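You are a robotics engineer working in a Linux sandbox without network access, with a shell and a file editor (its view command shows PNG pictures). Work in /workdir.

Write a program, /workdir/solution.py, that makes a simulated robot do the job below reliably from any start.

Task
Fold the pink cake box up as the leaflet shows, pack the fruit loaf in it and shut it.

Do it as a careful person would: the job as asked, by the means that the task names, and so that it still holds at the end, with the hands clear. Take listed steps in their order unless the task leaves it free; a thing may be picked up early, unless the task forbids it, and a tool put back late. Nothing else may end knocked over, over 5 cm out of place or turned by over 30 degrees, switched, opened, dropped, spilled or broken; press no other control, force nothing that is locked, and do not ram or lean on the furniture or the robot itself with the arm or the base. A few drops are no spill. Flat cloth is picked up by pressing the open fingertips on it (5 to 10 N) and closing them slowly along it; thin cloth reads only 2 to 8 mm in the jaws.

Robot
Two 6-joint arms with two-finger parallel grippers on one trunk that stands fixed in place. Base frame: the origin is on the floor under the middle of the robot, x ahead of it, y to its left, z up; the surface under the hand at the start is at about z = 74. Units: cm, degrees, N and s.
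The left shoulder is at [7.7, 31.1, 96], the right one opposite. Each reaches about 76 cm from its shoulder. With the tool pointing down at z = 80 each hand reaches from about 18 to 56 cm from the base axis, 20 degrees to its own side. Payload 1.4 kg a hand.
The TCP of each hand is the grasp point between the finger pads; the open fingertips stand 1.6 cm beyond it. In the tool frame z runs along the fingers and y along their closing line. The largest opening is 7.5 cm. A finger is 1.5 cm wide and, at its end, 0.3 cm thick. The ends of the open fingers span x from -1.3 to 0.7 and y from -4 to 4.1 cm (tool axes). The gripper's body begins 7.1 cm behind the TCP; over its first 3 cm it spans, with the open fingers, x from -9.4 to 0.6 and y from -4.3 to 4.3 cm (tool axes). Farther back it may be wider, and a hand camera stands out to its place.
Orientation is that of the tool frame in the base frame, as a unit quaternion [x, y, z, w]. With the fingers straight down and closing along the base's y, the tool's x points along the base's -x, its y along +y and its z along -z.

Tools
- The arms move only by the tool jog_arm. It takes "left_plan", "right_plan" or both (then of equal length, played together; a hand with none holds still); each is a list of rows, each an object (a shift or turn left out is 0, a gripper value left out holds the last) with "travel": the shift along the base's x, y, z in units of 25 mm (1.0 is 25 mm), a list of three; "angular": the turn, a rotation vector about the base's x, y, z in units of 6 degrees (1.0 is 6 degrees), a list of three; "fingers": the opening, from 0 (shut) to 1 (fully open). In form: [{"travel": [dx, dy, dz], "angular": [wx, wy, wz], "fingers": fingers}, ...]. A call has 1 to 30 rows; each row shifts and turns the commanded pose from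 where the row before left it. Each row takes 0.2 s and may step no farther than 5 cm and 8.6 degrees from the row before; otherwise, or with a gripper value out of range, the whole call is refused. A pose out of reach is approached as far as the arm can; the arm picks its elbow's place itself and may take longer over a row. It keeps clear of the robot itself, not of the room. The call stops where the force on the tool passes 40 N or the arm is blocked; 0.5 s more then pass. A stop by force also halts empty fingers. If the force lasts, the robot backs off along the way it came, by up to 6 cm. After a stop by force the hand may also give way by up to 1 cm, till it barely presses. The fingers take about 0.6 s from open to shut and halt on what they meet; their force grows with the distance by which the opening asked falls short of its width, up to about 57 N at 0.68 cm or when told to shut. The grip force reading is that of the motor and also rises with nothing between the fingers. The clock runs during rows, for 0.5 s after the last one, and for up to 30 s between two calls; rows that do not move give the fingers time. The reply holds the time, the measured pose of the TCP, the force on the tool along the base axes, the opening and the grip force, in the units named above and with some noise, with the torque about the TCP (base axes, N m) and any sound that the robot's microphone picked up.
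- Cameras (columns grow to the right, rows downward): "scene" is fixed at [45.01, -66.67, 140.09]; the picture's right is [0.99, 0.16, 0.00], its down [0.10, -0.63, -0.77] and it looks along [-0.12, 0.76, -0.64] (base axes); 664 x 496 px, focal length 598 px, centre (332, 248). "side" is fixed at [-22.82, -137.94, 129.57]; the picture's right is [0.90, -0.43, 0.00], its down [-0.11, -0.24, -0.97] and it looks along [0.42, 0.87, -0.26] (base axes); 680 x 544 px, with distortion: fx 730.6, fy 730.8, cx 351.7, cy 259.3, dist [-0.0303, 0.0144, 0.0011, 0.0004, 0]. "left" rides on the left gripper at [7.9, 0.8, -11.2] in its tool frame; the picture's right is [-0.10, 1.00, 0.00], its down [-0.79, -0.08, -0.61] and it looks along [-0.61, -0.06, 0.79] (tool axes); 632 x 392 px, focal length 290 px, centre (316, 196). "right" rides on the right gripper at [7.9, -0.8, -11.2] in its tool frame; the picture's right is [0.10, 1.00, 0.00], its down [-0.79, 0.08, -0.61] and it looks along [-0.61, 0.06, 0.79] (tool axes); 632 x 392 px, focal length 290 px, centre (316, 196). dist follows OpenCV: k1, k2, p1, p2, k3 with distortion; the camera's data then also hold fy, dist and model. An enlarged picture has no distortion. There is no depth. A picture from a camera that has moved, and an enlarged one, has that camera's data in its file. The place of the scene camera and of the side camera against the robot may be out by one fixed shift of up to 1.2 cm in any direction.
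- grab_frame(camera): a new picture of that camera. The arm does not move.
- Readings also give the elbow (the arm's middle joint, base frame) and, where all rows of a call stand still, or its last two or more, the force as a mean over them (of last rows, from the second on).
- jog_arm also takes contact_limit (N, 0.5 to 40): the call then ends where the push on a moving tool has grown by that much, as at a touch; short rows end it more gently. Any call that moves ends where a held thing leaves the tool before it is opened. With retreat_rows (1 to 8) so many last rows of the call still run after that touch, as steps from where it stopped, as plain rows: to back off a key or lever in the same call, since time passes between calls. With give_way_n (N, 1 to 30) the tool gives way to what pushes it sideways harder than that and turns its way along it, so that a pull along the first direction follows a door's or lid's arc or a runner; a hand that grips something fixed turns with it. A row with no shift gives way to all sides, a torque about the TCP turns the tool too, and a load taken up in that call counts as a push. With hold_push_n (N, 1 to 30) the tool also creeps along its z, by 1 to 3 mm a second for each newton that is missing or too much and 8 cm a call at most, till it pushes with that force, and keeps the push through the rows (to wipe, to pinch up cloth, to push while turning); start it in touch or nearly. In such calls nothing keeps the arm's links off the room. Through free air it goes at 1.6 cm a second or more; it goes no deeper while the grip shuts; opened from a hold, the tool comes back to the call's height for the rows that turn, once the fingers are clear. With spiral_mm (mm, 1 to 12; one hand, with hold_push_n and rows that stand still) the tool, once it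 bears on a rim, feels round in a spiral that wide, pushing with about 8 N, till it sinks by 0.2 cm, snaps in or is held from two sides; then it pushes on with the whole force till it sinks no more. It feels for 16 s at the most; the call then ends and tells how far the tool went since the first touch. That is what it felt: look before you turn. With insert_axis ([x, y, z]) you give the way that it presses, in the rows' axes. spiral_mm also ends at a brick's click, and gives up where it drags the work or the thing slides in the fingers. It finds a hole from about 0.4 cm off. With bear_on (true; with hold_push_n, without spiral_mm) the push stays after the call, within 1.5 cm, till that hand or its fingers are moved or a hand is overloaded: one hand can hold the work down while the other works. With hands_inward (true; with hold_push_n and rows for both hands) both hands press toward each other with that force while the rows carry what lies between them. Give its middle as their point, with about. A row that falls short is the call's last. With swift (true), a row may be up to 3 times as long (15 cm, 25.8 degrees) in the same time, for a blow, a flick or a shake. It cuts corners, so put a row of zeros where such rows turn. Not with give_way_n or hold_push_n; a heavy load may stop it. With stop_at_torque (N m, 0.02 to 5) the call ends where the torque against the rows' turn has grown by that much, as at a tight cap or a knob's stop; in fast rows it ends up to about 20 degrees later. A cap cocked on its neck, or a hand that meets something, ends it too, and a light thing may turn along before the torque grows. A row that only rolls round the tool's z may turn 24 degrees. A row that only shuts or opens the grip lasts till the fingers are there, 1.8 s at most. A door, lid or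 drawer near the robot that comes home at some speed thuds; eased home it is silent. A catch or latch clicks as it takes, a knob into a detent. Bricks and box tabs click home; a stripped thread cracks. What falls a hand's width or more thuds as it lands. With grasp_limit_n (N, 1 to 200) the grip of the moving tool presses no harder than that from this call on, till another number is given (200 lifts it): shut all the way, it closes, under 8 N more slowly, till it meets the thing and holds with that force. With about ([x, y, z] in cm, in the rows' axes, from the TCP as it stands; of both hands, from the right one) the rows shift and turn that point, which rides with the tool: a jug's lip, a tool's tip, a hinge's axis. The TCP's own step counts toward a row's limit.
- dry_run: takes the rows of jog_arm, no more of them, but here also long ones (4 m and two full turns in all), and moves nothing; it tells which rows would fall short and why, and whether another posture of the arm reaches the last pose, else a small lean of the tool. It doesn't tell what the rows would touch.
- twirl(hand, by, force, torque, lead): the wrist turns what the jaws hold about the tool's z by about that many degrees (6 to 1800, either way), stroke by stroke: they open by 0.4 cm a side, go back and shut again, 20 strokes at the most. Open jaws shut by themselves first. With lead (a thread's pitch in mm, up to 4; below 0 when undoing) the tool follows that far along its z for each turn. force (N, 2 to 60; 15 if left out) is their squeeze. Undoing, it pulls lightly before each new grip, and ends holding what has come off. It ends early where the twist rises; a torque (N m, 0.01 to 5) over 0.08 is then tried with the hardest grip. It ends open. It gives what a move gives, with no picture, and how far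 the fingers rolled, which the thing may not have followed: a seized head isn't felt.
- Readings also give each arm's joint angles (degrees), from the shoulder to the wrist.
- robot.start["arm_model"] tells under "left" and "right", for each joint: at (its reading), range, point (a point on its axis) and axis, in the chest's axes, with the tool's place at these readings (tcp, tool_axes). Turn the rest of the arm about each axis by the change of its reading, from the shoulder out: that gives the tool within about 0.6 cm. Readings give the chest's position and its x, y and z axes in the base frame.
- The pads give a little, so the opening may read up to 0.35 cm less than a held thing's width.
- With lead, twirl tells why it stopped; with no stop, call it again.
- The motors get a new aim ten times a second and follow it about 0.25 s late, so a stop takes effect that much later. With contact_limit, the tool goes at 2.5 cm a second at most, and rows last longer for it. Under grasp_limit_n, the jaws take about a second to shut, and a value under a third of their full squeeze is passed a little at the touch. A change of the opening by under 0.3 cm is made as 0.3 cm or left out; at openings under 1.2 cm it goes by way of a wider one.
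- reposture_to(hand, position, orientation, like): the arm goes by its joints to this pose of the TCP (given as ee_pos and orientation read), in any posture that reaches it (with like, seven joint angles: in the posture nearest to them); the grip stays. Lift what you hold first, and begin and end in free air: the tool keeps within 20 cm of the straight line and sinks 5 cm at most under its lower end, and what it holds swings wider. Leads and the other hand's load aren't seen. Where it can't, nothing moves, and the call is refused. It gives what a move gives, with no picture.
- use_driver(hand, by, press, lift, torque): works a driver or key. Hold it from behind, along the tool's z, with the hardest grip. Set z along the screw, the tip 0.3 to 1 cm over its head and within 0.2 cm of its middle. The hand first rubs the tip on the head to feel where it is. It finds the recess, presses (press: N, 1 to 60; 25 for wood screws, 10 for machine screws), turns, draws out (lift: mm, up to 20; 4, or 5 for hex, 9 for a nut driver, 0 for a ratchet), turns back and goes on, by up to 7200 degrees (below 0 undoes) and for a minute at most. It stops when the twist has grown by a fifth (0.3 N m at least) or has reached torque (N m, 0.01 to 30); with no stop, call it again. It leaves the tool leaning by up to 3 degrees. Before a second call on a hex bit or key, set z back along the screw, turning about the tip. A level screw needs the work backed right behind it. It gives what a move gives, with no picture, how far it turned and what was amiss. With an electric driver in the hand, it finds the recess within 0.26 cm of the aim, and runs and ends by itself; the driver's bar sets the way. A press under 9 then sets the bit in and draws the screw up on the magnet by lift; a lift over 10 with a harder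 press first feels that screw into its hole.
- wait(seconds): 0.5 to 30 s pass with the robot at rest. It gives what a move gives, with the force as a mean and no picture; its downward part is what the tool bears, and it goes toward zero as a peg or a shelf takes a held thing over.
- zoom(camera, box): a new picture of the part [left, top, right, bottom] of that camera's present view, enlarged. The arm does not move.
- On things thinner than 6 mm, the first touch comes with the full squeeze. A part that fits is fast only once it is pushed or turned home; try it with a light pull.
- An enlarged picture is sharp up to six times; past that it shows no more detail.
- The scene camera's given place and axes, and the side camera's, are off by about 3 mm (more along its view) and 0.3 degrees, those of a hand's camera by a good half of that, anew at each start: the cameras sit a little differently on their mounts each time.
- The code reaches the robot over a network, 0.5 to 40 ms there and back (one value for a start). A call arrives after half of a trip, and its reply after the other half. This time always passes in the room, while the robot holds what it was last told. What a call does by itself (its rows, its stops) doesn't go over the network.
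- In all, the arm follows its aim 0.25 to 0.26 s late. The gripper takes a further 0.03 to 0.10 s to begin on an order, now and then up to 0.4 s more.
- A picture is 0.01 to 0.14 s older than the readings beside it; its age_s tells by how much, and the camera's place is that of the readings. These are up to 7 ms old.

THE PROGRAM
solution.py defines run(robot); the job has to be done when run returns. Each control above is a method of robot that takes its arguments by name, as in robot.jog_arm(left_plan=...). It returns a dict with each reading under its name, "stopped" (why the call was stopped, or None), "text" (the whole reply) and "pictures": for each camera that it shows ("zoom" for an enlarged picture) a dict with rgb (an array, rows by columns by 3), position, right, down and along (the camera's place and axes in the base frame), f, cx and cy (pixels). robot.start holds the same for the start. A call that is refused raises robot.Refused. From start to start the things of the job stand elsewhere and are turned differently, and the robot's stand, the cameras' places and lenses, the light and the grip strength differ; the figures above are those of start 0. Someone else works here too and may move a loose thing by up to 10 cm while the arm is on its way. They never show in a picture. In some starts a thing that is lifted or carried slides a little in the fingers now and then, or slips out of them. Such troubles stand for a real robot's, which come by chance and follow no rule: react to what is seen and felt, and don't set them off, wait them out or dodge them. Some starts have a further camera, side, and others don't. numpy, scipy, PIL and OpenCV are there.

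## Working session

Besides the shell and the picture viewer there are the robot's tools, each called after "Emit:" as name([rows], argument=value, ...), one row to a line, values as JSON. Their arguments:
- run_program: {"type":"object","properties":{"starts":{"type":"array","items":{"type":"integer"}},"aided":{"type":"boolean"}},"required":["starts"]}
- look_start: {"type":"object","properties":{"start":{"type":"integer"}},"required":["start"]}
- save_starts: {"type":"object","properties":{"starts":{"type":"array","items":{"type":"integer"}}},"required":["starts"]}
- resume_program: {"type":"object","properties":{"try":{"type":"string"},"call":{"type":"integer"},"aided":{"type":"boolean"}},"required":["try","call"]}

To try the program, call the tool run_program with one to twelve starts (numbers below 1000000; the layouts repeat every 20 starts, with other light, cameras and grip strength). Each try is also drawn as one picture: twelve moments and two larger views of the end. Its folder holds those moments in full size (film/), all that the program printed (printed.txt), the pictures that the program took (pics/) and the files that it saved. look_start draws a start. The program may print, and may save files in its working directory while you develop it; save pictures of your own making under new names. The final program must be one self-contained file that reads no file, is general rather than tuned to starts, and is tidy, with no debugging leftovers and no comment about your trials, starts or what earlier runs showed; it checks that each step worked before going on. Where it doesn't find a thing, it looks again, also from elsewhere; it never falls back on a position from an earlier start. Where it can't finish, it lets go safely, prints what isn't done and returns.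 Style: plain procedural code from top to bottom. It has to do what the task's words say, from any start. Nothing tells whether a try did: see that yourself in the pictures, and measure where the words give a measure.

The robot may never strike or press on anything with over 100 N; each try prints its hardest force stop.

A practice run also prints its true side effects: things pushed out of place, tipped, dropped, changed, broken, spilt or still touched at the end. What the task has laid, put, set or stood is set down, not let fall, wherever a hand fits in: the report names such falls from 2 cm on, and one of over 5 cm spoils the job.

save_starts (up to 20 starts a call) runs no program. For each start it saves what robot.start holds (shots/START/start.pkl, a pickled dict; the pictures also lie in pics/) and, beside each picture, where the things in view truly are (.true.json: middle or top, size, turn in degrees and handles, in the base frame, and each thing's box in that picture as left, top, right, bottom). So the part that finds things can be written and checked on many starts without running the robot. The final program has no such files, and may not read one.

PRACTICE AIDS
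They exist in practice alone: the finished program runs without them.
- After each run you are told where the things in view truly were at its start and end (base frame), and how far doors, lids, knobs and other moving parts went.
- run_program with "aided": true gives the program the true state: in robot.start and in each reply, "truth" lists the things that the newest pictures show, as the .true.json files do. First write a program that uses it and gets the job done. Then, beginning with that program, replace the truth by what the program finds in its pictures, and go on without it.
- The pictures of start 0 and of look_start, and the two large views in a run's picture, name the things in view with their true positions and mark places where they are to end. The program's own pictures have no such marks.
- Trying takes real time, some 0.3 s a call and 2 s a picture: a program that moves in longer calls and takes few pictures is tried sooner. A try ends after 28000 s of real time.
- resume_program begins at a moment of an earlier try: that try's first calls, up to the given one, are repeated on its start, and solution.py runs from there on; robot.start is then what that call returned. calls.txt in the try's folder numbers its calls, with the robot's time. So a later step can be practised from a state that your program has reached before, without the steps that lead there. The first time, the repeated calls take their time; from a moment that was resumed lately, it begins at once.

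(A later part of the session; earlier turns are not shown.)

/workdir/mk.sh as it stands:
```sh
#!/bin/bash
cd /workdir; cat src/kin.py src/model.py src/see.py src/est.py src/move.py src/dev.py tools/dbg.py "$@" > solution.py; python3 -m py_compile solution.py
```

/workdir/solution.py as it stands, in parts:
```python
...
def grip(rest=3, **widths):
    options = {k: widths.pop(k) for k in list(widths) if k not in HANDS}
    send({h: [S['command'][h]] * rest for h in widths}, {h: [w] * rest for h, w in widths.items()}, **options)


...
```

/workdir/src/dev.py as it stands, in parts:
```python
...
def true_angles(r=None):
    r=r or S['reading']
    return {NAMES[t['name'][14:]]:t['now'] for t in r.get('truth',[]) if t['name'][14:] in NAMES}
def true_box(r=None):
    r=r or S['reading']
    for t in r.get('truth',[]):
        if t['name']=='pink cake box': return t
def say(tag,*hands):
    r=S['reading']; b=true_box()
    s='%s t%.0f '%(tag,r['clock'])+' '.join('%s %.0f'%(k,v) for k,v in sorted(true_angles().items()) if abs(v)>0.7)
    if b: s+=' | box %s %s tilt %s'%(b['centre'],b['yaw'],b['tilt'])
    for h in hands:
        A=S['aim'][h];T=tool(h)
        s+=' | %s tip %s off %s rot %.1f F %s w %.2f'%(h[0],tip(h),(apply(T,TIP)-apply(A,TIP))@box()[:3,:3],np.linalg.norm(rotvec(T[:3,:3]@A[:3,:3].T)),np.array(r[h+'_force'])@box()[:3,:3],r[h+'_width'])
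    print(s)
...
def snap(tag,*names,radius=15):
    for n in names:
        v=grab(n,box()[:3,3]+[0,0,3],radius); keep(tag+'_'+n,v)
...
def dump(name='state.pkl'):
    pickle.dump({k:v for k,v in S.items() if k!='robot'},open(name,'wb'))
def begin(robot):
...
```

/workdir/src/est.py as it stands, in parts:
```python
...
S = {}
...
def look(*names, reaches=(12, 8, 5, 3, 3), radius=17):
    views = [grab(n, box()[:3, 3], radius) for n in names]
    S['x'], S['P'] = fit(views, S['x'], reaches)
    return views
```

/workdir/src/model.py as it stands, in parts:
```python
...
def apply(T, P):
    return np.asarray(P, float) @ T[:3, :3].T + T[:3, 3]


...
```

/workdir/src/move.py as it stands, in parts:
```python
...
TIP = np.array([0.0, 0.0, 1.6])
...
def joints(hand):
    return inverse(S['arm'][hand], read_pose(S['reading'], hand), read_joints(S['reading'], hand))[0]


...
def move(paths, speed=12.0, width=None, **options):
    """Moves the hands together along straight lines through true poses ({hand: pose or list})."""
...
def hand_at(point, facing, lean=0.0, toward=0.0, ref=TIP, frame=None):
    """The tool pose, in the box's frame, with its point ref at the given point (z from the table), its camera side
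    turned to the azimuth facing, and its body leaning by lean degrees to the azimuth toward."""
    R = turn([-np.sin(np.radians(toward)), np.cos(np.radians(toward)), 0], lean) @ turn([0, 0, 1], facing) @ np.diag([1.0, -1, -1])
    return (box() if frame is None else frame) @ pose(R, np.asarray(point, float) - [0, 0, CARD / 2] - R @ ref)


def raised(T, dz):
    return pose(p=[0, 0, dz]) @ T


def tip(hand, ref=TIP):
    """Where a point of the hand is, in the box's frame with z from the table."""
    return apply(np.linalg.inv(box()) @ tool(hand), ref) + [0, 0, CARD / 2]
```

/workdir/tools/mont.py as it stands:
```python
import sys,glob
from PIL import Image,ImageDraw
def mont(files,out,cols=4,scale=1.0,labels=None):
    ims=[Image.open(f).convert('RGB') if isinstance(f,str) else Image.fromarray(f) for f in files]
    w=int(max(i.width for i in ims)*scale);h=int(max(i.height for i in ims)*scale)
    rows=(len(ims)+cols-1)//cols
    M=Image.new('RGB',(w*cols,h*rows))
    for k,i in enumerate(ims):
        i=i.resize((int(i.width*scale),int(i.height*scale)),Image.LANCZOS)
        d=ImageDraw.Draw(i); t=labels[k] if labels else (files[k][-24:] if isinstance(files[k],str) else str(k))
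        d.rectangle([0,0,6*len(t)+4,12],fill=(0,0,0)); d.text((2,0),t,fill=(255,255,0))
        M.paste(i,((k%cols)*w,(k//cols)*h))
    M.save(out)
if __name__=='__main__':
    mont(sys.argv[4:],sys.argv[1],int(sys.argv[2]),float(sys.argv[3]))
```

```bash
cd /workdir; cat >> src/dev.py <<'E'
LOG=[]
class Counted:
    def __init__(s,robot,n=0): s._r=robot; s.n=n; s.start=robot.start; s.Refused=robot.Refused
    def __getattr__(s,k):
        f=getattr(s._r,k)
        def g(**kw):
            s.n+=1
            return f(**kw)
        return g
_send=send
def send(commands,widths,**o):
    q0={h:joints(h) for h in commands}; c0=dict(S['command'])
    _send(commands,widths,**o)
    for h in commands: LOG.append(dict(h=h,q0=q0[h],c0=c0[h],cmds=np.array(commands[h]),goal=S['goal'][h].copy(),way=S['way'][h].copy(),run=S['run'][h].copy(),q=joints(h),F=S['reading'][h+'_force'],tag=S.get('tag')))
def checkpoint(name):
    S['calls']=S['robot'].n; S['start']=S['robot'].start
    dump('cp_%s.pkl'%name); print('CHECKPOINT',name,'call',S['calls'])
def restore(robot,path):
    S.update(pickle.load(open(path,'rb'))); robot.n=S['calls']; robot.start=S['start']; S['robot']=robot
def run(robot):
    import contextlib
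    with open('log.txt','w') as f, contextlib.redirect_stdout(f):
        try: main(Counted(robot))
        except Exception:
            import traceback; print(traceback.format_exc()[-900:])
    pickle.dump(LOG,open('moves.pkl','wb'))
E
cat > src/exp2.py <<'E'
def main(robot):
    begin(robot)
    move({'left':hand_at([-9,-3,14],-100),'right':hand_at([12,-3,14],-80)},free=True)
    look('left','right','scene',reaches=(25,15,8,5,3,3))
    move({'left':hand_at([-3,0,5],-90,15,180),'right':hand_at([14.5,0,6],-90,12,0)},free=True,width={'left':0,'right':0})
    look('left','right')
    move({'left':hand_at([-3,0,1],-90,15,180),'right':hand_at([14.5,0,2],-90,12,0)},speed=5,free=True)
    move({'left':hand_at([-3,0,-1.2],-90,15,180)},speed=2)
    checkpoint('a')
    for (facing,lean,y,w) in ((-90,12,0,0),(-90,0,0,0),(-90,30,0,0),(-90,30,0,2.5)):
        ref=TIP+[0,-(w/2),0]
        ref=min([TIP+[0,s*w/2,0] for s in (1,-1)],key=lambda p:apply(hand_at([0,0,0],facing,lean,0),p)[2]) 
        P=lambda x,z: hand_at([x,y,z],facing,lean,0,ref)
        print('---',facing,lean,w)
        move({'right':P(14.5,5)},free=True,width={'right':w})
        move({'right':P(14.5,1.0)},speed=4,free=True)
        z=1.0
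        for i in range(6):
            h=tip('right',ref)[2]
            if h<0.13: break
            z-=max(0.1,min(0.5,h-0.1)); move({'right':P(14.5,z)},speed=2)
        say('down %.2f'%z,'right')
        for x in (13.3,12.3,11.3):
            move({'right':P(x,z)},speed=2); say('Rx%.1f'%x,'right')
        snap('in','right')
        for dz in (0.2,0.4,0.8,1.3):
            move({'right':P(11.3,z+dz)},speed=1); say('Ra%.1f'%dz,'right')
        snap('up','right')
        move({'right':P(15,z+2)},speed=4); say('back','right')
E
./mk.sh src/exp2.py
cat > show.sh <<'E'
#!/bin/bash
# show.sh [cols] [scale] [glob]
cd /workdir; d=$(ls -d runs/* | tail -1); echo $d; cat $d/log.txt | cut -c1-${W:-220}; ls $d/${3:-s*}.jpg >/dev/null 2>&1 && python3 tools/mont.py v/a.png ${1:-4} ${2:-0.7} $d/${3:-s*}.jpg
E
chmod +x show.sh
```

```text
(no output)
```

Emit:
run_program(starts=[17], aided=true)

```text
start 17: the program ran to its end; ended at 71 s after 65 calls; force stops 0; side effects: cake box is still touched; picture: runs/007_start17/film.png
truly, at the start (base frame, cm): pink cake box middle [37.4, 1.9, 74.1], turned -100.0 degrees; fruit loaf middle [40.1, -21.6, 75.5], turned -105.0 degrees; pink cake box inside top [37.5, 1.9, 74.3], turned -100.0 degrees; pink cake box right side middle [35.6, -8.2, 74.1], turned to -0.0 degrees (shut 90.0, open 0.0); pink cake box right back ear middle [43.2, -9.6, 74.1], turned to 0.0 degrees (shut 90.0, open 0.0); pink cake box right front ear middle [27.9, -6.8, 74.1], turned to -0.0 degrees (shut 90.0, open 0.0); pink cake box right lid wing middle [50.9, -9.6, 74.1], turned to 0.0 degrees (shut 90.0, open 0.0); cake box leaflet middle [65.9, 44.6, 87.3], turned -92.0 degrees; pink cake box back wall middle [45.1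, 0.5, 74.1], turned to -0.0 degrees (shut 90.0, open 0.0); pink cake box front wall middle [29.7, 3.3, 74.1], turned to -0.0 degrees (shut 90.0, open 0.0); pink cake box lid middle [52.3, -0.7, 74.1], turned to -0.0 degrees (shut 90.0, open 0.0); pink cake box wall top middle [26.7, 3.8, 74.1], turned to -0.0 degrees (shut 90.0, open 0.0); pink cake box inner wall middle [23.8, 4.4, 74.1], turned to -0.0 degrees (shut 90.0, open 0.0); pink cake box lid flap middle [59.0, -1.9, 74.1], turned to -0.0 degrees (shut 90.0, open 0.0); pink cake box left front ear middle [31.6, 13.4, 74.1], turned to -0.0 degrees (shut 90.0, open 0.0); pink cake box left side middle [39.2, 12.1, 74.1], turned to -0.0 degrees (shut 90.0, open 0.0)
truly, at the end (base frame, cm): pink cake box middle [37.4, 1.9, 74.1], turned -100.0 degrees; fruit loaf middle [40.1, -21.6, 75.5], turned -105.0 degrees; pink cake box inside top [37.5, 1.9, 74.3], turned -100.0 degrees; pink cake box right side middle [35.5, -8.3, 74.2], turned to 1.1 degrees (shut 90.0, open 0.0); pink cake box left side middle [39.2, 12.0, 74.1], turned to 0.0 degrees (shut 90.0, open 0.0); pink cake box front wall middle [29.7, 3.3, 74.2], turned to -0.0 degrees (shut 90.0, open 0.0); pink cake box back wall middle [45.1, 0.5, 74.1], turned to 0.0 degrees (shut 90.0, open 0.0); pink cake box right front ear middle [27.9, -6.9, 74.2], turned to 0.0 degrees (shut 90.0, open 0.0); pink cake box right back ear middle [43.2, -9.6, 74.2], turned to 0.0 degrees (shut 90.0, open 0.0); pink cake box left front ear middle [31.6, 13.4, 74.2], turned to -0.0 degrees (shut 90.0, open 0.0); pink cake box left back ear middle [46.8, 10.6, 74.1], turned to 0.0 degrees (shut 90.0, open 0.0); pink cake box wall top middle [26.7, 3.8, 74.2],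 turned to -0.0 degrees (shut 90.0, open 0.0); pink cake box inner wall middle [23.8, 4.4, 74.2], turned to -0.0 degrees (shut 90.0, open 0.0); pink cake box lid middle [52.3, -0.8, 74.1], turned to -0.0 degrees (shut 90.0, open 0.0); pink cake box left lid wing middle [54.1, 8.0, 74.1], turned to 0.0 degrees (shut 90.0, open 0.0); pink cake box right lid wing middle [50.9, -9.7, 74.2], turned to -0.0 degrees (shut 90.0, open 0.0)
truly, parts that move: pink cake box right side turns from 90 (shut) to 0 (open) degrees: -0 at the start, -0 to 7.5 on the way, 1.1 at the end; pink cake box right back ear turns from 90 (shut) to 0 (open) degrees: 0 at the start, 0 to 0 on the way, 0 at the end; pink cake box right front ear turns from 90 (shut) to 0 (open) degrees: -0 at the start, -0 to -0 on the way, 0 at the end; pink cake box right lid wing turns from 90 (shut) to 0 (open) degrees: 0 at the start, 0 to 0 on the way, -0 at the end; pink cake box back wall turns from 90 (shut) to 0 (open) degrees: -0 at the start, -0 to -0 on the way, 0 at the end; pink cake box front wall turns from 90 (shut) to 0 (open) degrees: -0 at the start, -0 to -0 on the way, -0 at the end; pink cake box lid turns from 90 (shut) to 0 (open) degrees: -0 at the start, -0 to -0 on the way, -0 at the end; pink cake box wall top turns from 90 (shut) to 0 (open) degrees: -0 at the start, -0 to -0 on the way, -0 at the end
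```

```bash
cd /workdir; ./show.sh | sed 's/| box [^|]*//'
```

```text
runs/007_start17
CHECKPOINT a call 9
--- -90 12 0
down 0.14 t15  | r tip [14.68 -0.18  0.07] off [ 0.18 -0.18 -0.07] rot 0.5 F [-1.13  0.61  1.7 ] w 0.00
Rx13.3 t16  | r tip [13.35  0.08  0.13] off [ 0.05  0.08 -0.01] rot 0.4 F [ 2.54 -3.41  1.1 ] w 0.00
Rx12.3 t18  | r tip [13.02 -0.21  0.01] off [ 0.72 -0.21 -0.13] rot 1.2 F [ 5.87 -2.71  1.9 ] w 0.00
Rx11.3 t19  | r tip [12.96 -0.24  0.01] off [ 1.66 -0.24 -0.13] rot 3.0 F [ 6.75 -3.67  2.9 ] w 0.00
Ra0.2 t20  | r tip [12.93 -0.19  0.03] off [ 1.63 -0.19 -0.32] rot 3.2 F [ 4.44  0.18 -2.8 ] w 0.00
Ra0.4 t21  | r tip [12.94 -0.19  0.04] off [ 1.64 -0.19 -0.51] rot 3.3 F [ 3.7  -0.25 -2.7 ] w 0.00
Ra0.8 t22 sideR 2 | r tip [12.93 -0.18  0.26] off [ 1.63 -0.18 -0.69] rot 3.3 F [ 3.76  0.57 -3.8 ] w 0.00
Ra1.3 t23 sideR 1 | r tip [11.85 -0.12  1.32] off [ 0.55 -0.12 -0.13] rot 1.7 F [ 1.31  0.03 -2.2 ] w 0.00
back t25 sideR 1 | r tip [15.02 -0.03  1.93] off [ 0.02 -0.03 -0.21] rot 0.4 F [-3.09  4.22 -1.7 ] w 0.00
--- -90 0 0
down 0.13 t30 sideR 1 | r tip [14.35 -0.25  0.09] off [-0.15 -0.25 -0.04] rot 0.8 F [-0.55  0.21  1.3 ] w 0.00
Rx13.3 t31  | r tip [13.24 -0.11  0.09] off [-0.06 -0.11 -0.04] rot 0.7 F [ 3.64 -3.31  0.6 ] w 0.00
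Rx12.3 t33  | r tip [13.13 -0.07  0.08] off [ 0.83 -0.07 -0.05] rot 1.4 F [ 6.76 -3.16  1.3 ] w 0.00
Rx11.3 t34  | r tip [13.13 -0.06  0.03] off [ 1.83 -0.06 -0.1 ] rot 3.2 F [ 8.1  -2.11  1.7 ] w 0.00
Ra0.2 t35  | r tip [13.09 -0.    0.1 ] off [ 1.79 -0.   -0.23] rot 3.4 F [ 4.02 -0.3  -2.7 ] w 0.00
Ra0.4 t36  | r tip [13.1  -0.01  0.11] off [ 1.8  -0.01 -0.42] rot 3.4 F [ 3.87  1.1  -2.  ] w 0.00
Ra0.8 t37 sideR 3 | r tip [13.1  -0.02  0.38] off [ 1.8  -0.02 -0.55] rot 3.4 F [ 3.63  1.87 -3.4 ] w 0.00
Ra1.3 t38 sideR 8 | r tip [13.07 -0.04  0.76] off [ 1.77 -0.04 -0.67] rot 3.5 F [ 3.36  1.11 -4.3 ] w 0.00
back t40  | r tip [15.4   0.3   1.96] off [ 0.4   0.3  -0.17] rot 1.7 F [-3.85  3.37 -0.7 ] w 0.00
--- -90 30 0
down 0.18 t46  | r tip [14.56 -0.06  0.1 ] off [ 0.06 -0.06 -0.08] rot 0.2 F [-1.33 -0.54  1.2 ] w 0.00
Rx13.3 t47  | r tip [13.36 -0.09  0.18] off [ 0.06 -0.09  0.  ] rot 0.3 F [ 2.61 -2.68  2.  ] w 0.00
Rx12.3 t48  | r tip [12.92 -0.1   0.03] off [ 0.62 -0.1  -0.15] rot 0.8 F [ 6.63 -4.1   5.3 ] w 0.00
Rx11.3 t50  | r tip [12.89 -0.09  0.05] off [ 1.59 -0.09 -0.13] rot 2.6 F [ 9.27 -3.52  9.  ] w 0.00
Ra0.2 t50  | r tip [12.89 -0.08  0.06] off [ 1.59 -0.08 -0.32] rot 3.0 F [6.41 0.54 1.1 ] w 0.00
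Ra0.4 t52  | r tip [12.9  -0.08  0.06] off [ 1.6  -0.08 -0.52] rot 3.4 F [ 5.52  0.38 -0.3 ] w 0.00
Ra0.8 t53  | r tip [12.88 -0.37  0.05] off [ 1.58 -0.37 -0.93] rot 4.0 F [ 4.44  0.18 -3.2 ] w 0.00
Ra1.3 t54  | r tip [12.01 -0.28  1.11] off [ 0.71 -0.28 -0.37] rot 2.5 F [ 0.93  0.47 -3.1 ] w 0.00
back t56  | r tip [14.97 -0.04  2.12] off [-0.03 -0.04 -0.06] rot 0.1 F [-1.6   3.27 -2.7 ] w 0.00
--- -90 30 2.5
down 0.20 t60  | r tip [13.31 -0.12  0.74] off [-0.1  -0.12 -0.08] rot 0.2 F [-1.08  0.92  2.3 ] w 2.53
Rx13.3 t62  | r tip [12.28 -0.19  0.74] off [ 0.06 -0.19 -0.08] rot 0.4 F [ 3.11 -3.2   2.7 ] w 2.53
Rx12.3 t63  | r tip [11.69 -0.07  0.72] off [ 0.47 -0.07 -0.1 ] rot 0.6 F [ 6.78 -4.37  5.6 ] w 2.53
Rx11.3 t64  | r tip [11.61 -0.03  0.71] off [ 1.39 -0.03 -0.11] rot 2.2 F [ 9.42 -4.41  8.4 ] w 2.54
Ra0.2 t65  | r tip [11.61 -0.02  0.7 ] off [ 1.39 -0.02 -0.32] rot 2.8 F [ 5.58  0.59 -0.4 ] w 2.54
Ra0.4 t66  | r tip [11.6  -0.01  0.7 ] off [ 1.39 -0.01 -0.52] rot 3.1 F [ 5.05 -0.42 -0.8 ] w 2.54
Ra0.8 t67  | r tip [11.61 -0.01  0.71] off [ 1.39 -0.01 -0.92] rot 3.4 F [ 3.62  0.75 -1.5 ] w 2.54
Ra1.3 t69 sideR 1 | r tip [10.85 -0.3   1.54] off [ 0.63 -0.3  -0.58] rot 2.4 F [ 1.01 -0.53 -2.9 ] w 2.53
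back t70 sideR 1 | r tip [13.86 -0.15  2.72] off [-0.06 -0.15 -0.11] rot 0.5 F [-1.64  3.47 -2.  ] w 2.53
```

```bash
cd /workdir; cat > src/exp2.py <<'E'
def main(robot):
    restore(robot,'/workdir/runs/007_start17/cp_a.pkl')
    for (facing,lean,y,w,pre) in ((-90,0,0,0,3.2),(-90,4,0,5,2),(-90,4,0,5,3.2),(-90,12,0,4,3.2),(0,35,0,0,3.2)):
        ref=TIP+[0,-(w/2),0]
        ref=min([TIP+[0,s*w/2,0] for s in (1,-1)],key=lambda p:apply(hand_at([0,0,0],facing,lean,0),p)[2]) 
        if facing==0: ref=np.array([0.4,0,1.6])
        P=lambda x,z: hand_at([x,y,z],facing,lean,0,ref)
        print('---',facing,lean,w,pre)
        move({'right':P(14.5,5)},free=True,width={'right':w})
        move({'right':P(14.5,1.0)},speed=4,free=True)
        z=1.0
        for i in range(6):
            h=tip('right',ref)[2]
            if h<0.13: break
            z-=max(0.1,min(0.5,h-0.1)); move({'right':P(14.5,z)},speed=2)
        move({'right':P(13-pre,z)},speed=2); print(z,tip('right',ref),S['reading']['right_force'])
        for dz in (0.5,0.9,1.3,1.7):
            move({'right':P(13-pre,z+dz)},speed=1); print(dz,tip('right',ref),true_angles()['sideR'],S['reading']['right_force'])
        snap('up','right')
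        move({'right':P(15,z+2)},speed=4); print('back',true_angles()['sideR'],true_box()['centre'])
        if true_angles()['sideR']>1:
            Q=lambda x,z: hand_at([x,y,z],-90,0,0)
            move({'right':[P(15,5),Q(12,5),Q(12,-0.8),Q(12,5)]},speed=6,width={'right':0}); print('flat',true_angles()['sideR'])
E
./mk.sh src/exp2.py
```

```text
(no output)
```

Emit:
resume_program(try="007_start17", call=9, aided=true)

```text
start 17: the program ran to its end; ended at 88 s after 57 calls; force stops 0; side effects: cake box is still touched; picture: runs/008_start17/film.png
truly, at the start (base frame, cm): pink cake box middle [37.4, 1.9, 74.1], turned -100.0 degrees; fruit loaf middle [40.1, -21.6, 75.5], turned -105.0 degrees; pink cake box inside top [37.5, 1.9, 74.3], turned -100.0 degrees; pink cake box right side middle [35.6, -8.2, 74.1], turned to -0.0 degrees (shut 90.0, open 0.0); pink cake box right back ear middle [43.2, -9.6, 74.1], turned to 0.0 degrees (shut 90.0, open 0.0); pink cake box right front ear middle [27.9, -6.8, 74.1], turned to -0.0 degrees (shut 90.0, open 0.0); pink cake box right lid wing middle [50.9, -9.6, 74.1], turned to 0.0 degrees (shut 90.0, open 0.0); cake box leaflet middle [65.9, 44.6, 87.3], turned -92.0 degrees; pink cake box back wall middle [45.1, 0.5, 74.1], turned to -0.0 degrees (shut 90.0, open 0.0); pink cake box front wall middle [29.7, 3.3, 74.1], turned to -0.0 degrees (shut 90.0, open 0.0); pink cake box lid middle [52.3, -0.7, 74.1], turned to -0.0 degrees (shut 90.0, open 0.0); pink cake box wall top middle [26.7, 3.8, 74.1], turned to -0.0 degrees (shut 90.0, open 0.0); pink cake box inner wall middle [23.8, 4.4, 74.1], turned to -0.0 degrees (shut 90.0, open 0.0); pink cake box lid flap middle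 [59.0, -1.9, 74.1], turned to -0.0 degrees (shut 90.0, open 0.0); pink cake box left front ear middle [31.6, 13.4, 74.1], turned to -0.0 degrees (shut 90.0, open 0.0); pink cake box left side middle [39.2, 12.1, 74.1], turned to -0.0 degrees (shut 90.0, open 0.0)
truly, at the end (base frame, cm): pink cake box middle [37.4, 1.9, 74.1], turned -101.0 degrees; fruit loaf middle [40.1, -21.6, 75.5], turned -105.0 degrees; pink cake box inside top [37.5, 1.9, 74.3], turned -101.0 degrees; pink cake box right side middle [35.5, -8.3, 74.1], turned to 0.0 degrees (shut 90.0, open 0.0); pink cake box left side middle [39.2, 12.0, 74.1], turned to 0.0 degrees (shut 90.0, open 0.0); pink cake box front wall middle [29.7, 3.3, 74.2], turned to -0.0 degrees (shut 90.0, open 0.0); pink cake box back wall middle [45.1, 0.5, 74.1], turned to 0.0 degrees (shut 90.0, open 0.0); pink cake box right front ear middle [27.9, -6.8, 74.2], turned to 0.0 degrees (shut 90.0, open 0.0); pink cake box right back ear middle [43.1, -9.7, 74.2], turned to 0.0 degrees (shut 90.0, open 0.0); pink cake box left front ear middle [31.6, 13.4, 74.2], turned to -0.0 degrees (shut 90.0, open 0.0); pink cake box left back ear middle [46.9, 10.6, 74.1], turned to 0.0 degrees (shut 90.0, open 0.0); pink cake box wall top middle [26.7, 3.9, 74.2], turned to -0.0 degrees (shut 90.0, open 0.0); pink cake box inner wall middle [23.8, 4.4, 74.2], turned to -0.0 degrees (shut 90.0, open 0.0); pink cake box lid middle [52.2, -0.9, 74.2], turned to -0.0 degrees (shut 90.0, open 0.0); pink cake box left lid wing middle [54.1, 7.9, 74.1], turned to 0.0 degrees (shut 90.0, open 0.0); pink cake box right lid wing middle [50.8, -9.8, 74.2], turned to -0.0 degrees (shut 90.0, open 0.0)
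truly, parts that move: pink cake box right side turns from 90 (shut) to 0 (open) degrees: -0 at the start, -0 to 10.6 on the way, 0 at the end; pink cake box right back ear turns from 90 (shut) to 0 (open) degrees: 0 at the start, 0 to 0 on the way, 0 at the end; pink cake box right front ear turns from 90 (shut) to 0 (open) degrees: -0 at the start, -0 to -0 on the way, 0 at the end; pink cake box right lid wing turns from 90 (shut) to 0 (open) degrees: 0 at the start, 0 to 0 on the way, -0 at the end; pink cake box back wall turns from 90 (shut) to 0 (open) degrees: -0 at the start, -0 to -0 on the way, 0 at the end; pink cake box front wall turns from 90 (shut) to 0 (open) degrees: -0 at the start, -0 to -0 on the way, -0 at the end; pink cake box lid turns from 90 (shut) to 0 (open) degrees: -0 at the start, -0 to -0 on the way, -0 at the end; pink cake box wall top turns from 90 (shut) to 0 (open) degrees: -0 at the start, -0 to -0 on the way, -0 at the end
```

```bash
cd /workdir; ./show.sh 3 1 | sed 's/| box [^|]*//'
```

```text
runs/008_start17
--- -90 0 0 3.2
-0.01446270778913275 [12.96 -0.12  0.22] [-3.8, -10.2, 3.0]
0.5 [12.93 -0.07  0.37] 1.7 [-0.8, -6.9, -3.2]
0.9 [12.94 -0.06  0.49] 2.9 [0.1, -6.1, -2.6]
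1.3 [12.89 -0.08  0.79] 5.9 [0.0, -6.3, -3.8]
1.7 [12.84 -0.07  1.13] 9.8 [0.3, -6.0, -3.3]
back 0.0 [37.4, 1.9, 74.1]
--- -90 4 5 2
0.05045967955567732 [12.77  0.14  0.23] [-3.7, -7.1, 3.1]
0.5 [12.74  0.16  0.4 ] 3.1 [-0.1, -4.6, -3.2]
0.9 [12.74  0.17  0.55] 4.7 [1.5, -4.1, -3.3]
1.3 [11.73 -0.26  1.31] 0.2 [-0.3, -1.3, -1.7]
1.7 [11.51 -0.07  1.58] 0.2 [-0.9, -1.2, -2.1]
back 0.2 [37.4, 1.9, 74.1]
--- -90 4 5 3.2
0.039928547563905736 [12.75  0.02  0.48] [-4.3, -9.6, 4.6]
0.5 [12.7   0.05  0.54] 4.7 [1.9, -5.6, -3.0]
0.9 [12.7   0.04  0.56] 4.8 [3.0, -4.3, -3.4]
1.3 [12.64  0.04  0.84] 7.8 [2.4, -4.5, -4.1]
1.7 [12.59  0.06  1.08] 10.6 [1.9, -4.3, -4.8]
back -0.0 [37.4, 1.9, 74.1]
--- -90 12 4 3.2
0.09914443321451238 [12.73  0.01  0.02] [-3.8, -8.5, 4.0]
0.5 [12.71  0.06  0.1 ] 0.8 [-1.5, -6.7, -2.2]
0.9 [12.7   0.06  0.13] 1.1 [1.0, -6.9, -3.1]
1.3 [12.69  0.06  0.31] 2.7 [0.6, -6.7, -3.9]
1.7 [12.66  0.02  0.67] 6.8 [1.8, -5.2, -3.7]
back -0.0 [37.4, 1.9, 74.1]
--- 0 35 0 3.2
0.2140828941211573 [14.01 -0.22  0.05] [-7.5, -14.8, 20.8]
0.5 [10.14 -0.34  1.13] 0.0 [-1.5, -1.4, 0.4]
0.9 [10.11 -0.34  1.15] 0.0 [-0.1, -1.0, -1.8]
1.3 [10.1  -0.33  1.16] 0.0 [0.5, -0.5, -3.5]
1.7 [ 9.98 -0.15  1.47] 0.0 [-0.5, -0.4, -3.9]
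back 0.0 [37.4, 1.9, 74.1]
```

```bash
cd /workdir; cat > src/exp2.py <<'E'
def main(robot):
    restore(robot,'/workdir/runs/007_start17/cp_a.pkl')
    P=lambda x,z,lean=0: hand_at([x,0,z],-90,lean,0)
    move({'right':P(14.5,5)},free=True)
    move({'right':P(14.5,1.0)},speed=4,free=True)
    z=1.0
    for i in range(6):
        h=tip('right')[2]
        if h<0.13: break
        z-=max(0.1,min(0.5,h-0.1)); move({'right':P(14.5,z)},speed=2)
    move({'right':P(9.8,z)},speed=2)
    for dz in (1.5,2.2,2.8,3.3):
        move({'right':P(9.8,z+dz)},speed=1); say('up','right')
    snap('up','right','side')
    move({'right':P(15,3.3)},speed=3); say('back')
    for a in (75,90,105,120,135,150):
        arc=[P(7.65+4*np.cos(np.radians(b)),0.14+4*np.sin(np.radians(b)),10) for b in np.arange(45,a+1,15)]
        move({'right':[P(15,1.0),P(12.5,1.0)]+arc},speed=4); say('a%d'%a,'right')
        if a in (90,135,150): snap('a%d'%a,'right','side')
        move({'right':arc[::-1]+[P(15,2,10)]},speed=6); say('back')
        S['reading']=robot.wait(seconds=5); say('wait')
    for i in range(3):
        S['reading']=robot.wait(seconds=20); say('wait')
    snap('end','right','side')
    move({'left':raised(S['aim']['left'],6)}); say('free')
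E
./mk.sh src/exp2.py
```

```text
(no output)
```

Emit:
resume_program(try="007_start17", call=9, aided=true)

```text
start 17: the program ran to its end; ended at 168 s after 42 calls; force stops 0; side effects: none; picture: runs/009_start17/film.png
truly, at the start (base frame, cm): pink cake box middle [37.4, 1.9, 74.1], turned -100.0 degrees; fruit loaf middle [40.1, -21.6, 75.5], turned -105.0 degrees; pink cake box inside top [37.5, 1.9, 74.3], turned -100.0 degrees; pink cake box right side middle [35.6, -8.2, 74.1], turned to -0.0 degrees (shut 90.0, open 0.0); pink cake box right back ear middle [43.2, -9.6, 74.1], turned to 0.0 degrees (shut 90.0, open 0.0); pink cake box right front ear middle [27.9, -6.8, 74.1], turned to -0.0 degrees (shut 90.0, open 0.0); pink cake box right lid wing middle [50.9, -9.6, 74.1], turned to 0.0 degrees (shut 90.0, open 0.0); cake box leaflet middle [65.9, 44.6, 87.3], turned -92.0 degrees; pink cake box back wall middle [45.1, 0.5, 74.1], turned to -0.0 degrees (shut 90.0, open 0.0); pink cake box front wall middle [29.7, 3.3, 74.1], turned to -0.0 degrees (shut 90.0, open 0.0); pink cake box lid middle [52.3, -0.7, 74.1], turned to -0.0 degrees (shut 90.0, open 0.0); pink cake box wall top middle [26.7, 3.8, 74.1], turned to -0.0 degrees (shut 90.0, open 0.0); pink cake box inner wall middle [23.8, 4.4, 74.1], turned to -0.0 degrees (shut 90.0, open 0.0); pink cake box lid flap middle [59.0, -1.9, 74.1], turned to -0.0 degrees (shut 90.0, open 0.0); pink cake box left front ear middle [31.6, 13.4, 74.1], turned to -0.0 degrees (shut 90.0, open 0.0); pink cake box left side middle [39.2, 12.1, 74.1], turned to -0.0 degrees (shut 90.0, open 0.0)
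truly, at the end (base frame, cm): pink cake box middle [37.4, 1.8, 74.2], turned -101.0 degrees; fruit loaf middle [40.1, -21.6, 75.5], turned -105.0 degrees; pink cake box inside top [37.5, 1.7, 74.3], turned -101.0 degrees; pink cake box right side middle [35.5, -8.4, 74.2], turned to 0.0 degrees (shut 90.0, open 0.0); pink cake box left side middle [39.3, 11.9, 74.2], turned to 0.0 degrees (shut 90.0, open 0.0); pink cake box right front ear middle [27.9, -6.9, 74.2], turned to -0.0 degrees (shut 90.0, open 0.0); pink cake box right back ear middle [43.1, -9.8, 74.2], turned to 0.0 degrees (shut 90.0, open 0.0); pink cake box back wall middle [45.1, 0.3, 74.2], turned to 0.0 degrees (shut 90.0, open 0.0); pink cake box front wall middle [29.7, 3.2, 74.2], turned to -0.0 degrees (shut 90.0, open 0.0); pink cake box left back ear middle [46.9, 10.5, 74.2], turned to 0.0 degrees (shut 90.0, open 0.0); pink cake box left front ear middle [31.6, 13.3, 74.2], turned to -0.0 degrees (shut 90.0, open 0.0); pink cake box wall top middle [26.7, 3.7, 74.2], turned to -0.0 degrees (shut 90.0, open 0.0); pink cake box inner wall middle [23.8, 4.3, 74.2], turned to -0.0 degrees (shut 90.0, open 0.0); pink cake box lid middle [52.2, -1.0, 74.2], turned to -0.0 degrees (shut 90.0, open 0.0); pink cake box right lid wing middle [50.8, -9.9, 74.2], turned to -0.0 degrees (shut 90.0, open 0.0); pink cake box left lid wing middle [54.1, 7.8, 74.2], turned to 0.0 degrees (shut 90.0, open 0.0)
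truly, parts that move: pink cake box right side turns from 90 (shut) to 0 (open) degrees: -0 at the start, -0 to 9.2 on the way, 0 at the end; pink cake box right back ear turns from 90 (shut) to 0 (open) degrees: 0 at the start, 0 to 0 on the way, 0 at the end; pink cake box right front ear turns from 90 (shut) to 0 (open) degrees: -0 at the start, -0 to -0 on the way, -0 at the end; pink cake box right lid wing turns from 90 (shut) to 0 (open) degrees: 0 at the start, 0 to 0 on the way, -0 at the end; pink cake box back wall turns from 90 (shut) to 0 (open) degrees: -0 at the start, -0 to -0 on the way, 0 at the end; pink cake box front wall turns from 90 (shut) to 0 (open) degrees: -0 at the start, -0 to -0 on the way, -0 at the end; pink cake box lid turns from 90 (shut) to 0 (open) degrees: -0 at the start, -0 to -0 on the way, -0 at the end; pink cake box wall top turns from 90 (shut) to 0 (open) degrees: -0 at the start, -0 to -0 on the way, -0 at the end
```

```bash
cd /workdir; ./show.sh 4 0.7 | sed 's/| box [^|]*//'
```

```text
runs/009_start17
up t21 sideR 9 | r tip [12.87 -0.08  1.08] off [ 3.07 -0.08 -0.45] rot 6.7 F [ 5.29  1.66 -2.9 ] w 0.00
up t22  | r tip [10.47 -0.28  2.54] off [ 0.67 -0.28  0.31] rot 2.5 F [-0.29  1.07 -2.7 ] w 0.00
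up t23  | r tip [10.37 -0.14  2.82] off [ 0.57 -0.14 -0.01] rot 2.3 F [ 0.63  1.03 -2.8 ] w 0.00
up t25  | r tip [10.11  0.12  3.32] off [ 0.31  0.12 -0.01] rot 1.9 F [ 0.92 -0.04 -3.1 ] w 0.00
back t27  
a75 t31  | r tip [8.89 0.3  3.96] off [ 0.2   0.3  -0.04] rot 0.9 F [ 4.02 -3.75  1.5 ] w 0.00
back t33  
wait t39  
a90 t43  | r tip [7.74 0.27 4.17] off [0.09 0.27 0.03] rot 0.8 F [ 5.2  -2.93 -0.6 ] w 0.00
back t45  
wait t51  
a105 t55  | r tip [6.88 0.25 4.  ] off [ 0.27  0.25 -0.01] rot 0.7 F [ 4.45 -3.88  0.3 ] w 0.00
back t58  
wait t63  
a120 t68  | r tip [5.76 0.14 3.67] off [0.11 0.14 0.06] rot 0.7 F [ 4.03 -4.36  0.7 ] w 0.00
back t71  
wait t77  
a135 t82  | r tip [4.87 0.3  3.02] off [0.05 0.3  0.05] rot 0.6 F [ 4.8 -3.   1.3] w 0.00
back t85  
wait t90  
a150 t96  | r tip [4.26 0.15 2.2 ] off [0.07 0.15 0.06] rot 0.6 F [ 4.55 -2.74  1.4 ] w 0.00
back t100  
wait t105  
wait t126  
wait t146  
wait t167  
free t168  
```

View /workdir/v/a.png

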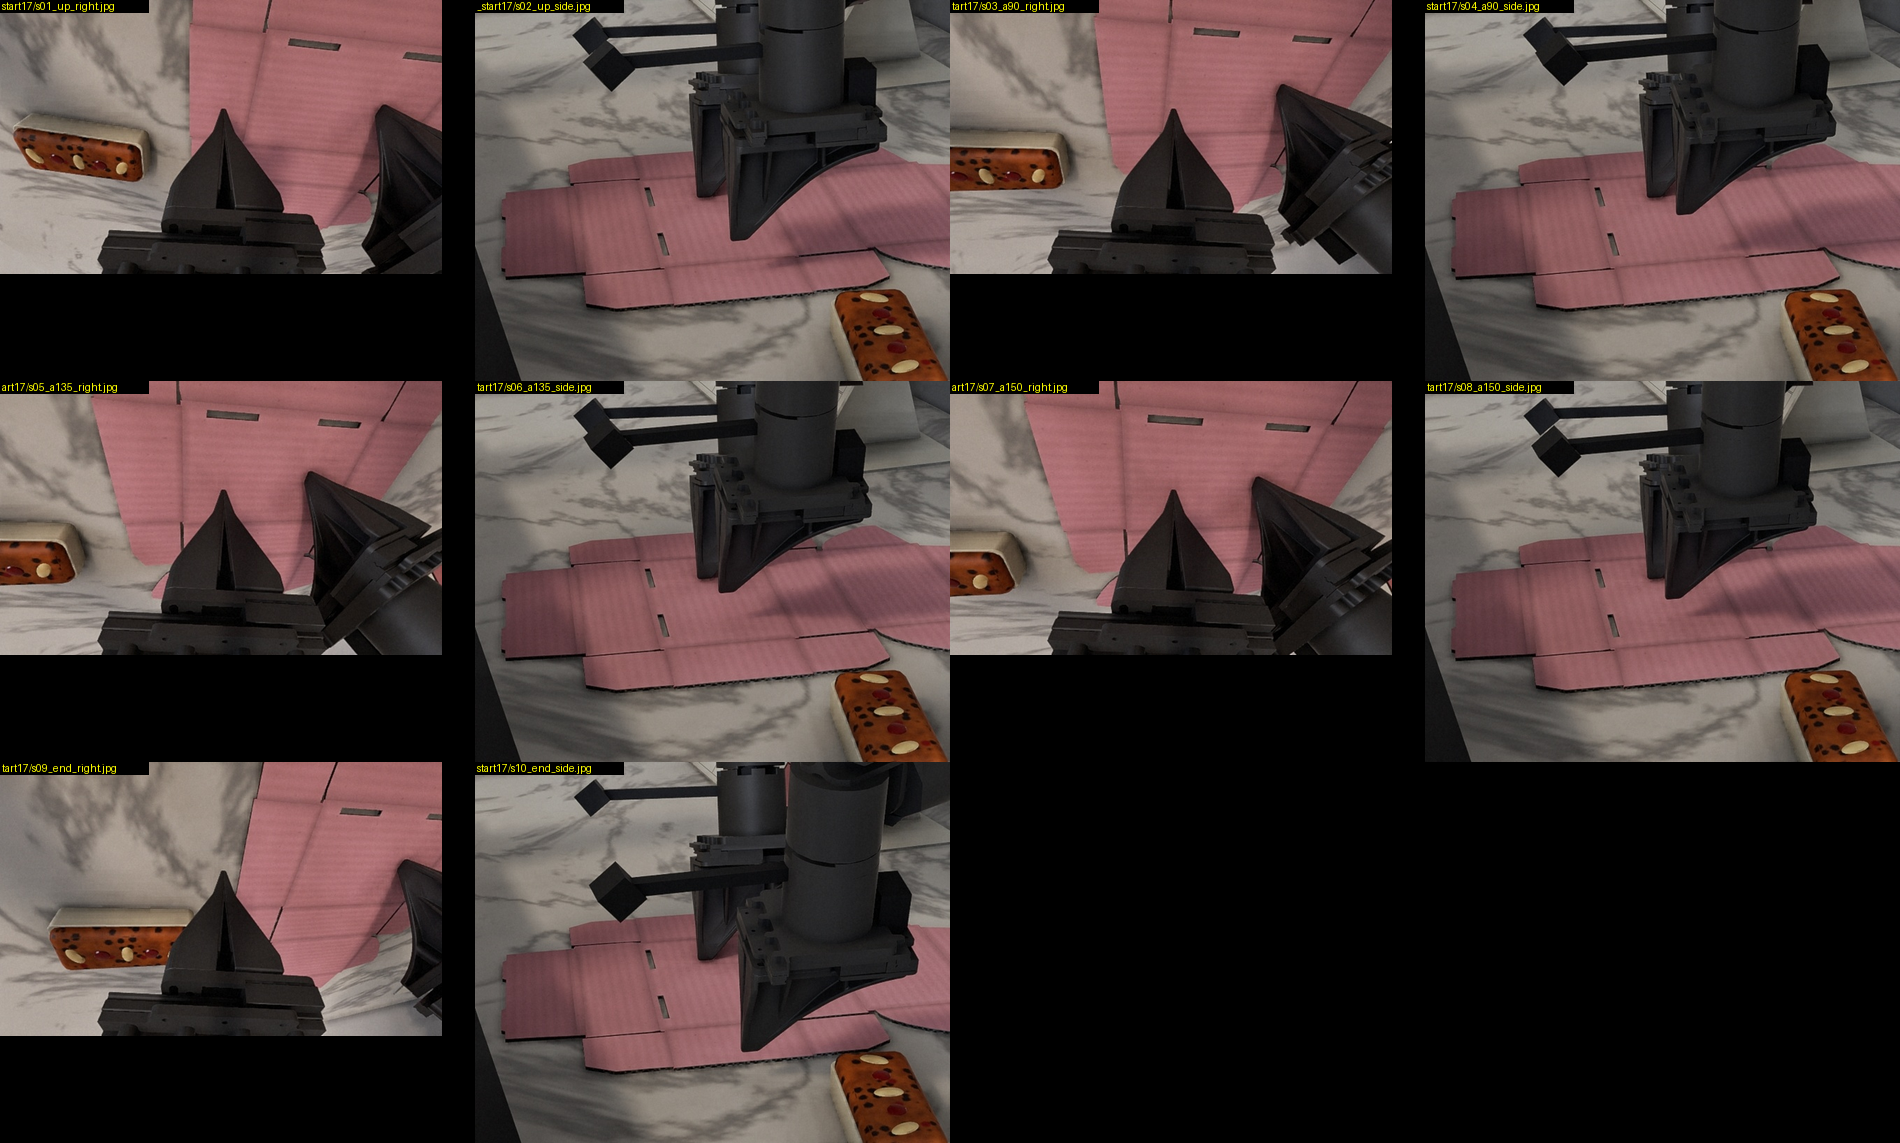

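```bash
cd /workdir; cat > src/exp2.py <<'E'
def main(robot):
    restore(robot,'/workdir/runs/007_start17/cp_a.pkl')
    w=3
    ref=TIP+[0,-w/2,0]
    P=lambda x,z,lean=8: hand_at([x,0,z],-90,lean,0,ref)
    move({'right':P(14.2,5)},free=True,width={'right':w})
    move({'right':P(14.2,1.0)},speed=4,free=True)
    z=1.0
    for i in range(6):
        h=tip('right',ref)[2]
        if h<0.13: break
        z-=max(0.1,min(0.5,h-0.1)); move({'right':P(14.2,z)},speed=2)
    def rep(t): print(t,tip('right',ref),true_angles()['sideR'],S['reading']['right_force'])
    move({'right':[P(11.8,z),P(11.5,z-0.3),P(9,z-0.3)]},speed=2); rep('in')
    for dz in (1.0,1.7,2.4,3,3.5):
        move({'right':P(9,z+dz)},speed=2); rep(dz)
    snap('up','right','side')
    if true_angles()['sideR']<20: return
    move({'right':P(15,3.3)},speed=3,width={'right':0}); say('back')
    P=lambda x,z,lean=0: hand_at([x,0,z],-90,lean,0)
    for a in (90,105,120,135,150):
        arc=[P(7.65+4*np.cos(np.radians(b)),0.14+4*np.sin(np.radians(b)),10) for b in np.arange(45,a+1,15)]
        move({'right':[P(15,1.0),P(12.5,1.0)]+arc},speed=4); say('a%d'%a,'right')
        if a in (90,135,150): snap('a%d'%a,'right','side')
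        move({'right':arc[::-1]+[P(15,2,10)]},speed=6); say('back')
        S['reading']=robot.wait(seconds=5); say('wait')
    for i in range(3):
        S['reading']=robot.wait(seconds=20); say('wait')
    snap('end','right','side')
    move({'left':raised(S['aim']['left'],6)}); say('free')
E
./mk.sh src/exp2.py
```

```text
(no output)
```

Emit:
resume_program(try="007_start17", call=9, aided=true)

```text
start 17: the program ran to its end; ended at 25 s after 12 calls; force stops 0; side effects: cake box is still touched; picture: runs/010_start17/film.png
truly, at the start (base frame, cm): pink cake box middle [37.4, 1.9, 74.1], turned -100.0 degrees; fruit loaf middle [40.1, -21.6, 75.5], turned -105.0 degrees; pink cake box inside top [37.5, 1.9, 74.3], turned -100.0 degrees; pink cake box right side middle [35.6, -8.2, 74.1], turned to -0.0 degrees (shut 90.0, open 0.0); pink cake box right back ear middle [43.2, -9.6, 74.1], turned to 0.0 degrees (shut 90.0, open 0.0); pink cake box right front ear middle [27.9, -6.8, 74.1], turned to -0.0 degrees (shut 90.0, open 0.0); pink cake box right lid wing middle [50.9, -9.6, 74.1], turned to 0.0 degrees (shut 90.0, open 0.0); cake box leaflet middle [65.9, 44.6, 87.3], turned -92.0 degrees; pink cake box back wall middle [45.1, 0.5, 74.1], turned to -0.0 degrees (shut 90.0, open 0.0); pink cake box front wall middle [29.7, 3.3, 74.1], turned to -0.0 degrees (shut 90.0, open 0.0); pink cake box lid middle [52.3, -0.7, 74.1], turned to -0.0 degrees (shut 90.0, open 0.0); pink cake box wall top middle [26.7, 3.8, 74.1], turned to -0.0 degrees (shut 90.0, open 0.0); pink cake box inner wall middle [23.8, 4.4, 74.1], turned to -0.0 degrees (shut 90.0, open 0.0); pink cake box lid flap middle [59.0, -1.9, 74.1], turned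 to -0.0 degrees (shut 90.0, open 0.0); pink cake box left front ear middle [31.6, 13.4, 74.1], turned to -0.0 degrees (shut 90.0, open 0.0); pink cake box left side middle [39.2, 12.1, 74.1], turned to -0.0 degrees (shut 90.0, open 0.0)
truly, at the end (base frame, cm): pink cake box middle [37.4, 1.9, 74.1], turned -100.0 degrees; fruit loaf middle [40.1, -21.6, 75.5], turned -105.0 degrees; pink cake box inside top [37.5, 1.9, 74.3], turned -100.0 degrees; pink cake box right side middle [35.6, -8.2, 74.1], turned to -0.0 degrees (shut 90.0, open 0.0); pink cake box left side middle [39.2, 12.1, 74.1], turned to 0.0 degrees (shut 90.0, open 0.0); pink cake box front wall middle [29.7, 3.3, 74.1], turned to -0.0 degrees (shut 90.0, open 0.0); pink cake box back wall middle [45.1, 0.5, 74.1], turned to 0.0 degrees (shut 90.0, open 0.0); pink cake box right back ear middle [43.2, -9.6, 74.2], turned to 0.0 degrees (shut 90.0, open 0.0); pink cake box right front ear middle [27.9, -6.9, 74.2], turned to 0.0 degrees (shut 90.0, open 0.0); pink cake box left front ear middle [31.6, 13.4, 74.2], turned to -0.0 degrees (shut 90.0, open 0.0); pink cake box left back ear middle [46.8, 10.7, 74.1], turned to 0.0 degrees (shut 90.0, open 0.0); pink cake box wall top middle [26.7, 3.8, 74.2], turned to -0.0 degrees (shut 90.0, open 0.0); pink cake box inner wall middle [23.8, 4.3, 74.2], turned to -0.0 degrees (shut 90.0, open 0.0); pink cake box lid middle [52.3, -0.8, 74.1], turned to -0.0 degrees (shut 90.0, open 0.0); pink cake box right lid wing middle [50.9, -9.7, 74.2], turned to -0.0 degrees (shut 90.0, open 0.0); pink cake box left lid wing middle [54.1, 8.1, 74.1], turned to 0.0 degrees (shut 90.0, open 0.0)
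truly, parts that move: pink cake box right side turns from 90 (shut) to 0 (open) degrees: -0 at the start, -0 to -0 on the way, -0 at the end; pink cake box right back ear turns from 90 (shut) to 0 (open) degrees: 0 at the start, 0 to 0 on the way, 0 at the end; pink cake box right front ear turns from 90 (shut) to 0 (open) degrees: -0 at the start, -0 to -0 on the way, 0 at the end; pink cake box right lid wing turns from 90 (shut) to 0 (open) degrees: 0 at the start, 0 to 0 on the way, -0 at the end; pink cake box back wall turns from 90 (shut) to 0 (open) degrees: -0 at the start, -0 to -0 on the way, 0 at the end; pink cake box front wall turns from 90 (shut) to 0 (open) degrees: -0 at the start, -0 to -0 on the way, -0 at the end; pink cake box lid turns from 90 (shut) to 0 (open) degrees: -0 at the start, -0 to -0 on the way, -0 at the end; pink cake box wall top turns from 90 (shut) to 0 (open) degrees: -0 at the start, -0 to -0 on the way, -0 at the end
```

```bash
cd /workdir; ./show.sh 4 0.6 | sed 's/| box [^|]*//'
```

```text
runs/010_start17
in [10.29 -0.08  0.32] -0.0 [-4.0, -4.2, 3.4]
1.0 [9.41 0.33 0.94] -0.0 [-0.1, -0.8, -2.6]
1.7 [9.38 0.4  1.75] -0.0 [0.1, -0.7, -3.6]
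2.4 [9.36 0.4  2.38] -0.0 [0.8, -1.1, -3.0]
3 [9.36 0.4  3.06] -0.0 [-0.3, -0.2, -2.1]
3.5 [9.32 0.4  3.5 ] -0.0 [0.5, -1.0, -3.5]
```

```bash
cd /workdir
cat > src/exp2.py <<'E'
def main(robot):
    restore(robot,'/workdir/runs/007_start17/cp_a.pkl')
    w=7.4
    ref=TIP+[0,-w/2,0]
    P=lambda x,z,lean=7: hand_at([x,0,z],-90,lean,0,ref)
    def rep(t): print(t,tip('right',TIP+[0,-S['reading']['right_width']/2,0]),true_angles()['sideR'],S['reading']['right_force'],S['reading']['right_width'])
    move({'right':P(13.5,5)},free=True,width={'right':w})
    move({'right':P(13.5,1.0)},speed=4,free=True); rep('hover')
    move({'right':P(13.5,-0.2)},speed=2); rep('down')
    for ww in (6,5,4,3,2,1):
        grip(right=ww); rep(ww)
    for dz in (0.5,1.0,1.7,2.4,3,3.5):
        move({'right':P(13.5-max(0,dz-1)*0.6,dz)},speed=2); rep(dz)
    snap('up','right','side')
    if true_angles()['sideR']<20: return
    move({'right':P(18,3.3)},speed=3,width={'right':0}); say('back')
    P=lambda x,z,lean=0: hand_at([x,0,z],-90,lean,0)
    for a in (90,105,120,135,150):
        arc=[P(7.65+4*np.cos(np.radians(b)),0.14+4*np.sin(np.radians(b)),10) for b in np.arange(45,a+1,15)]
        move({'right':[P(15,1.0),P(12.5,1.0)]+arc},speed=4); say('a%d'%a,'right')
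        if a in (90,135,150): snap('a%d'%a,'right','side')
        move({'right':arc[::-1]+[P(15,2,10)]},speed=6); say('back')
        S['reading']=robot.wait(seconds=5); say('wait')
    for i in range(3):
        S['reading']=robot.wait(seconds=20); say('wait')
    snap('end','right','side')
    move({'left':raised(S['aim']['left'],6)}); say('free')
E
./mk.sh src/exp2.py
```

```text
(no output)
```

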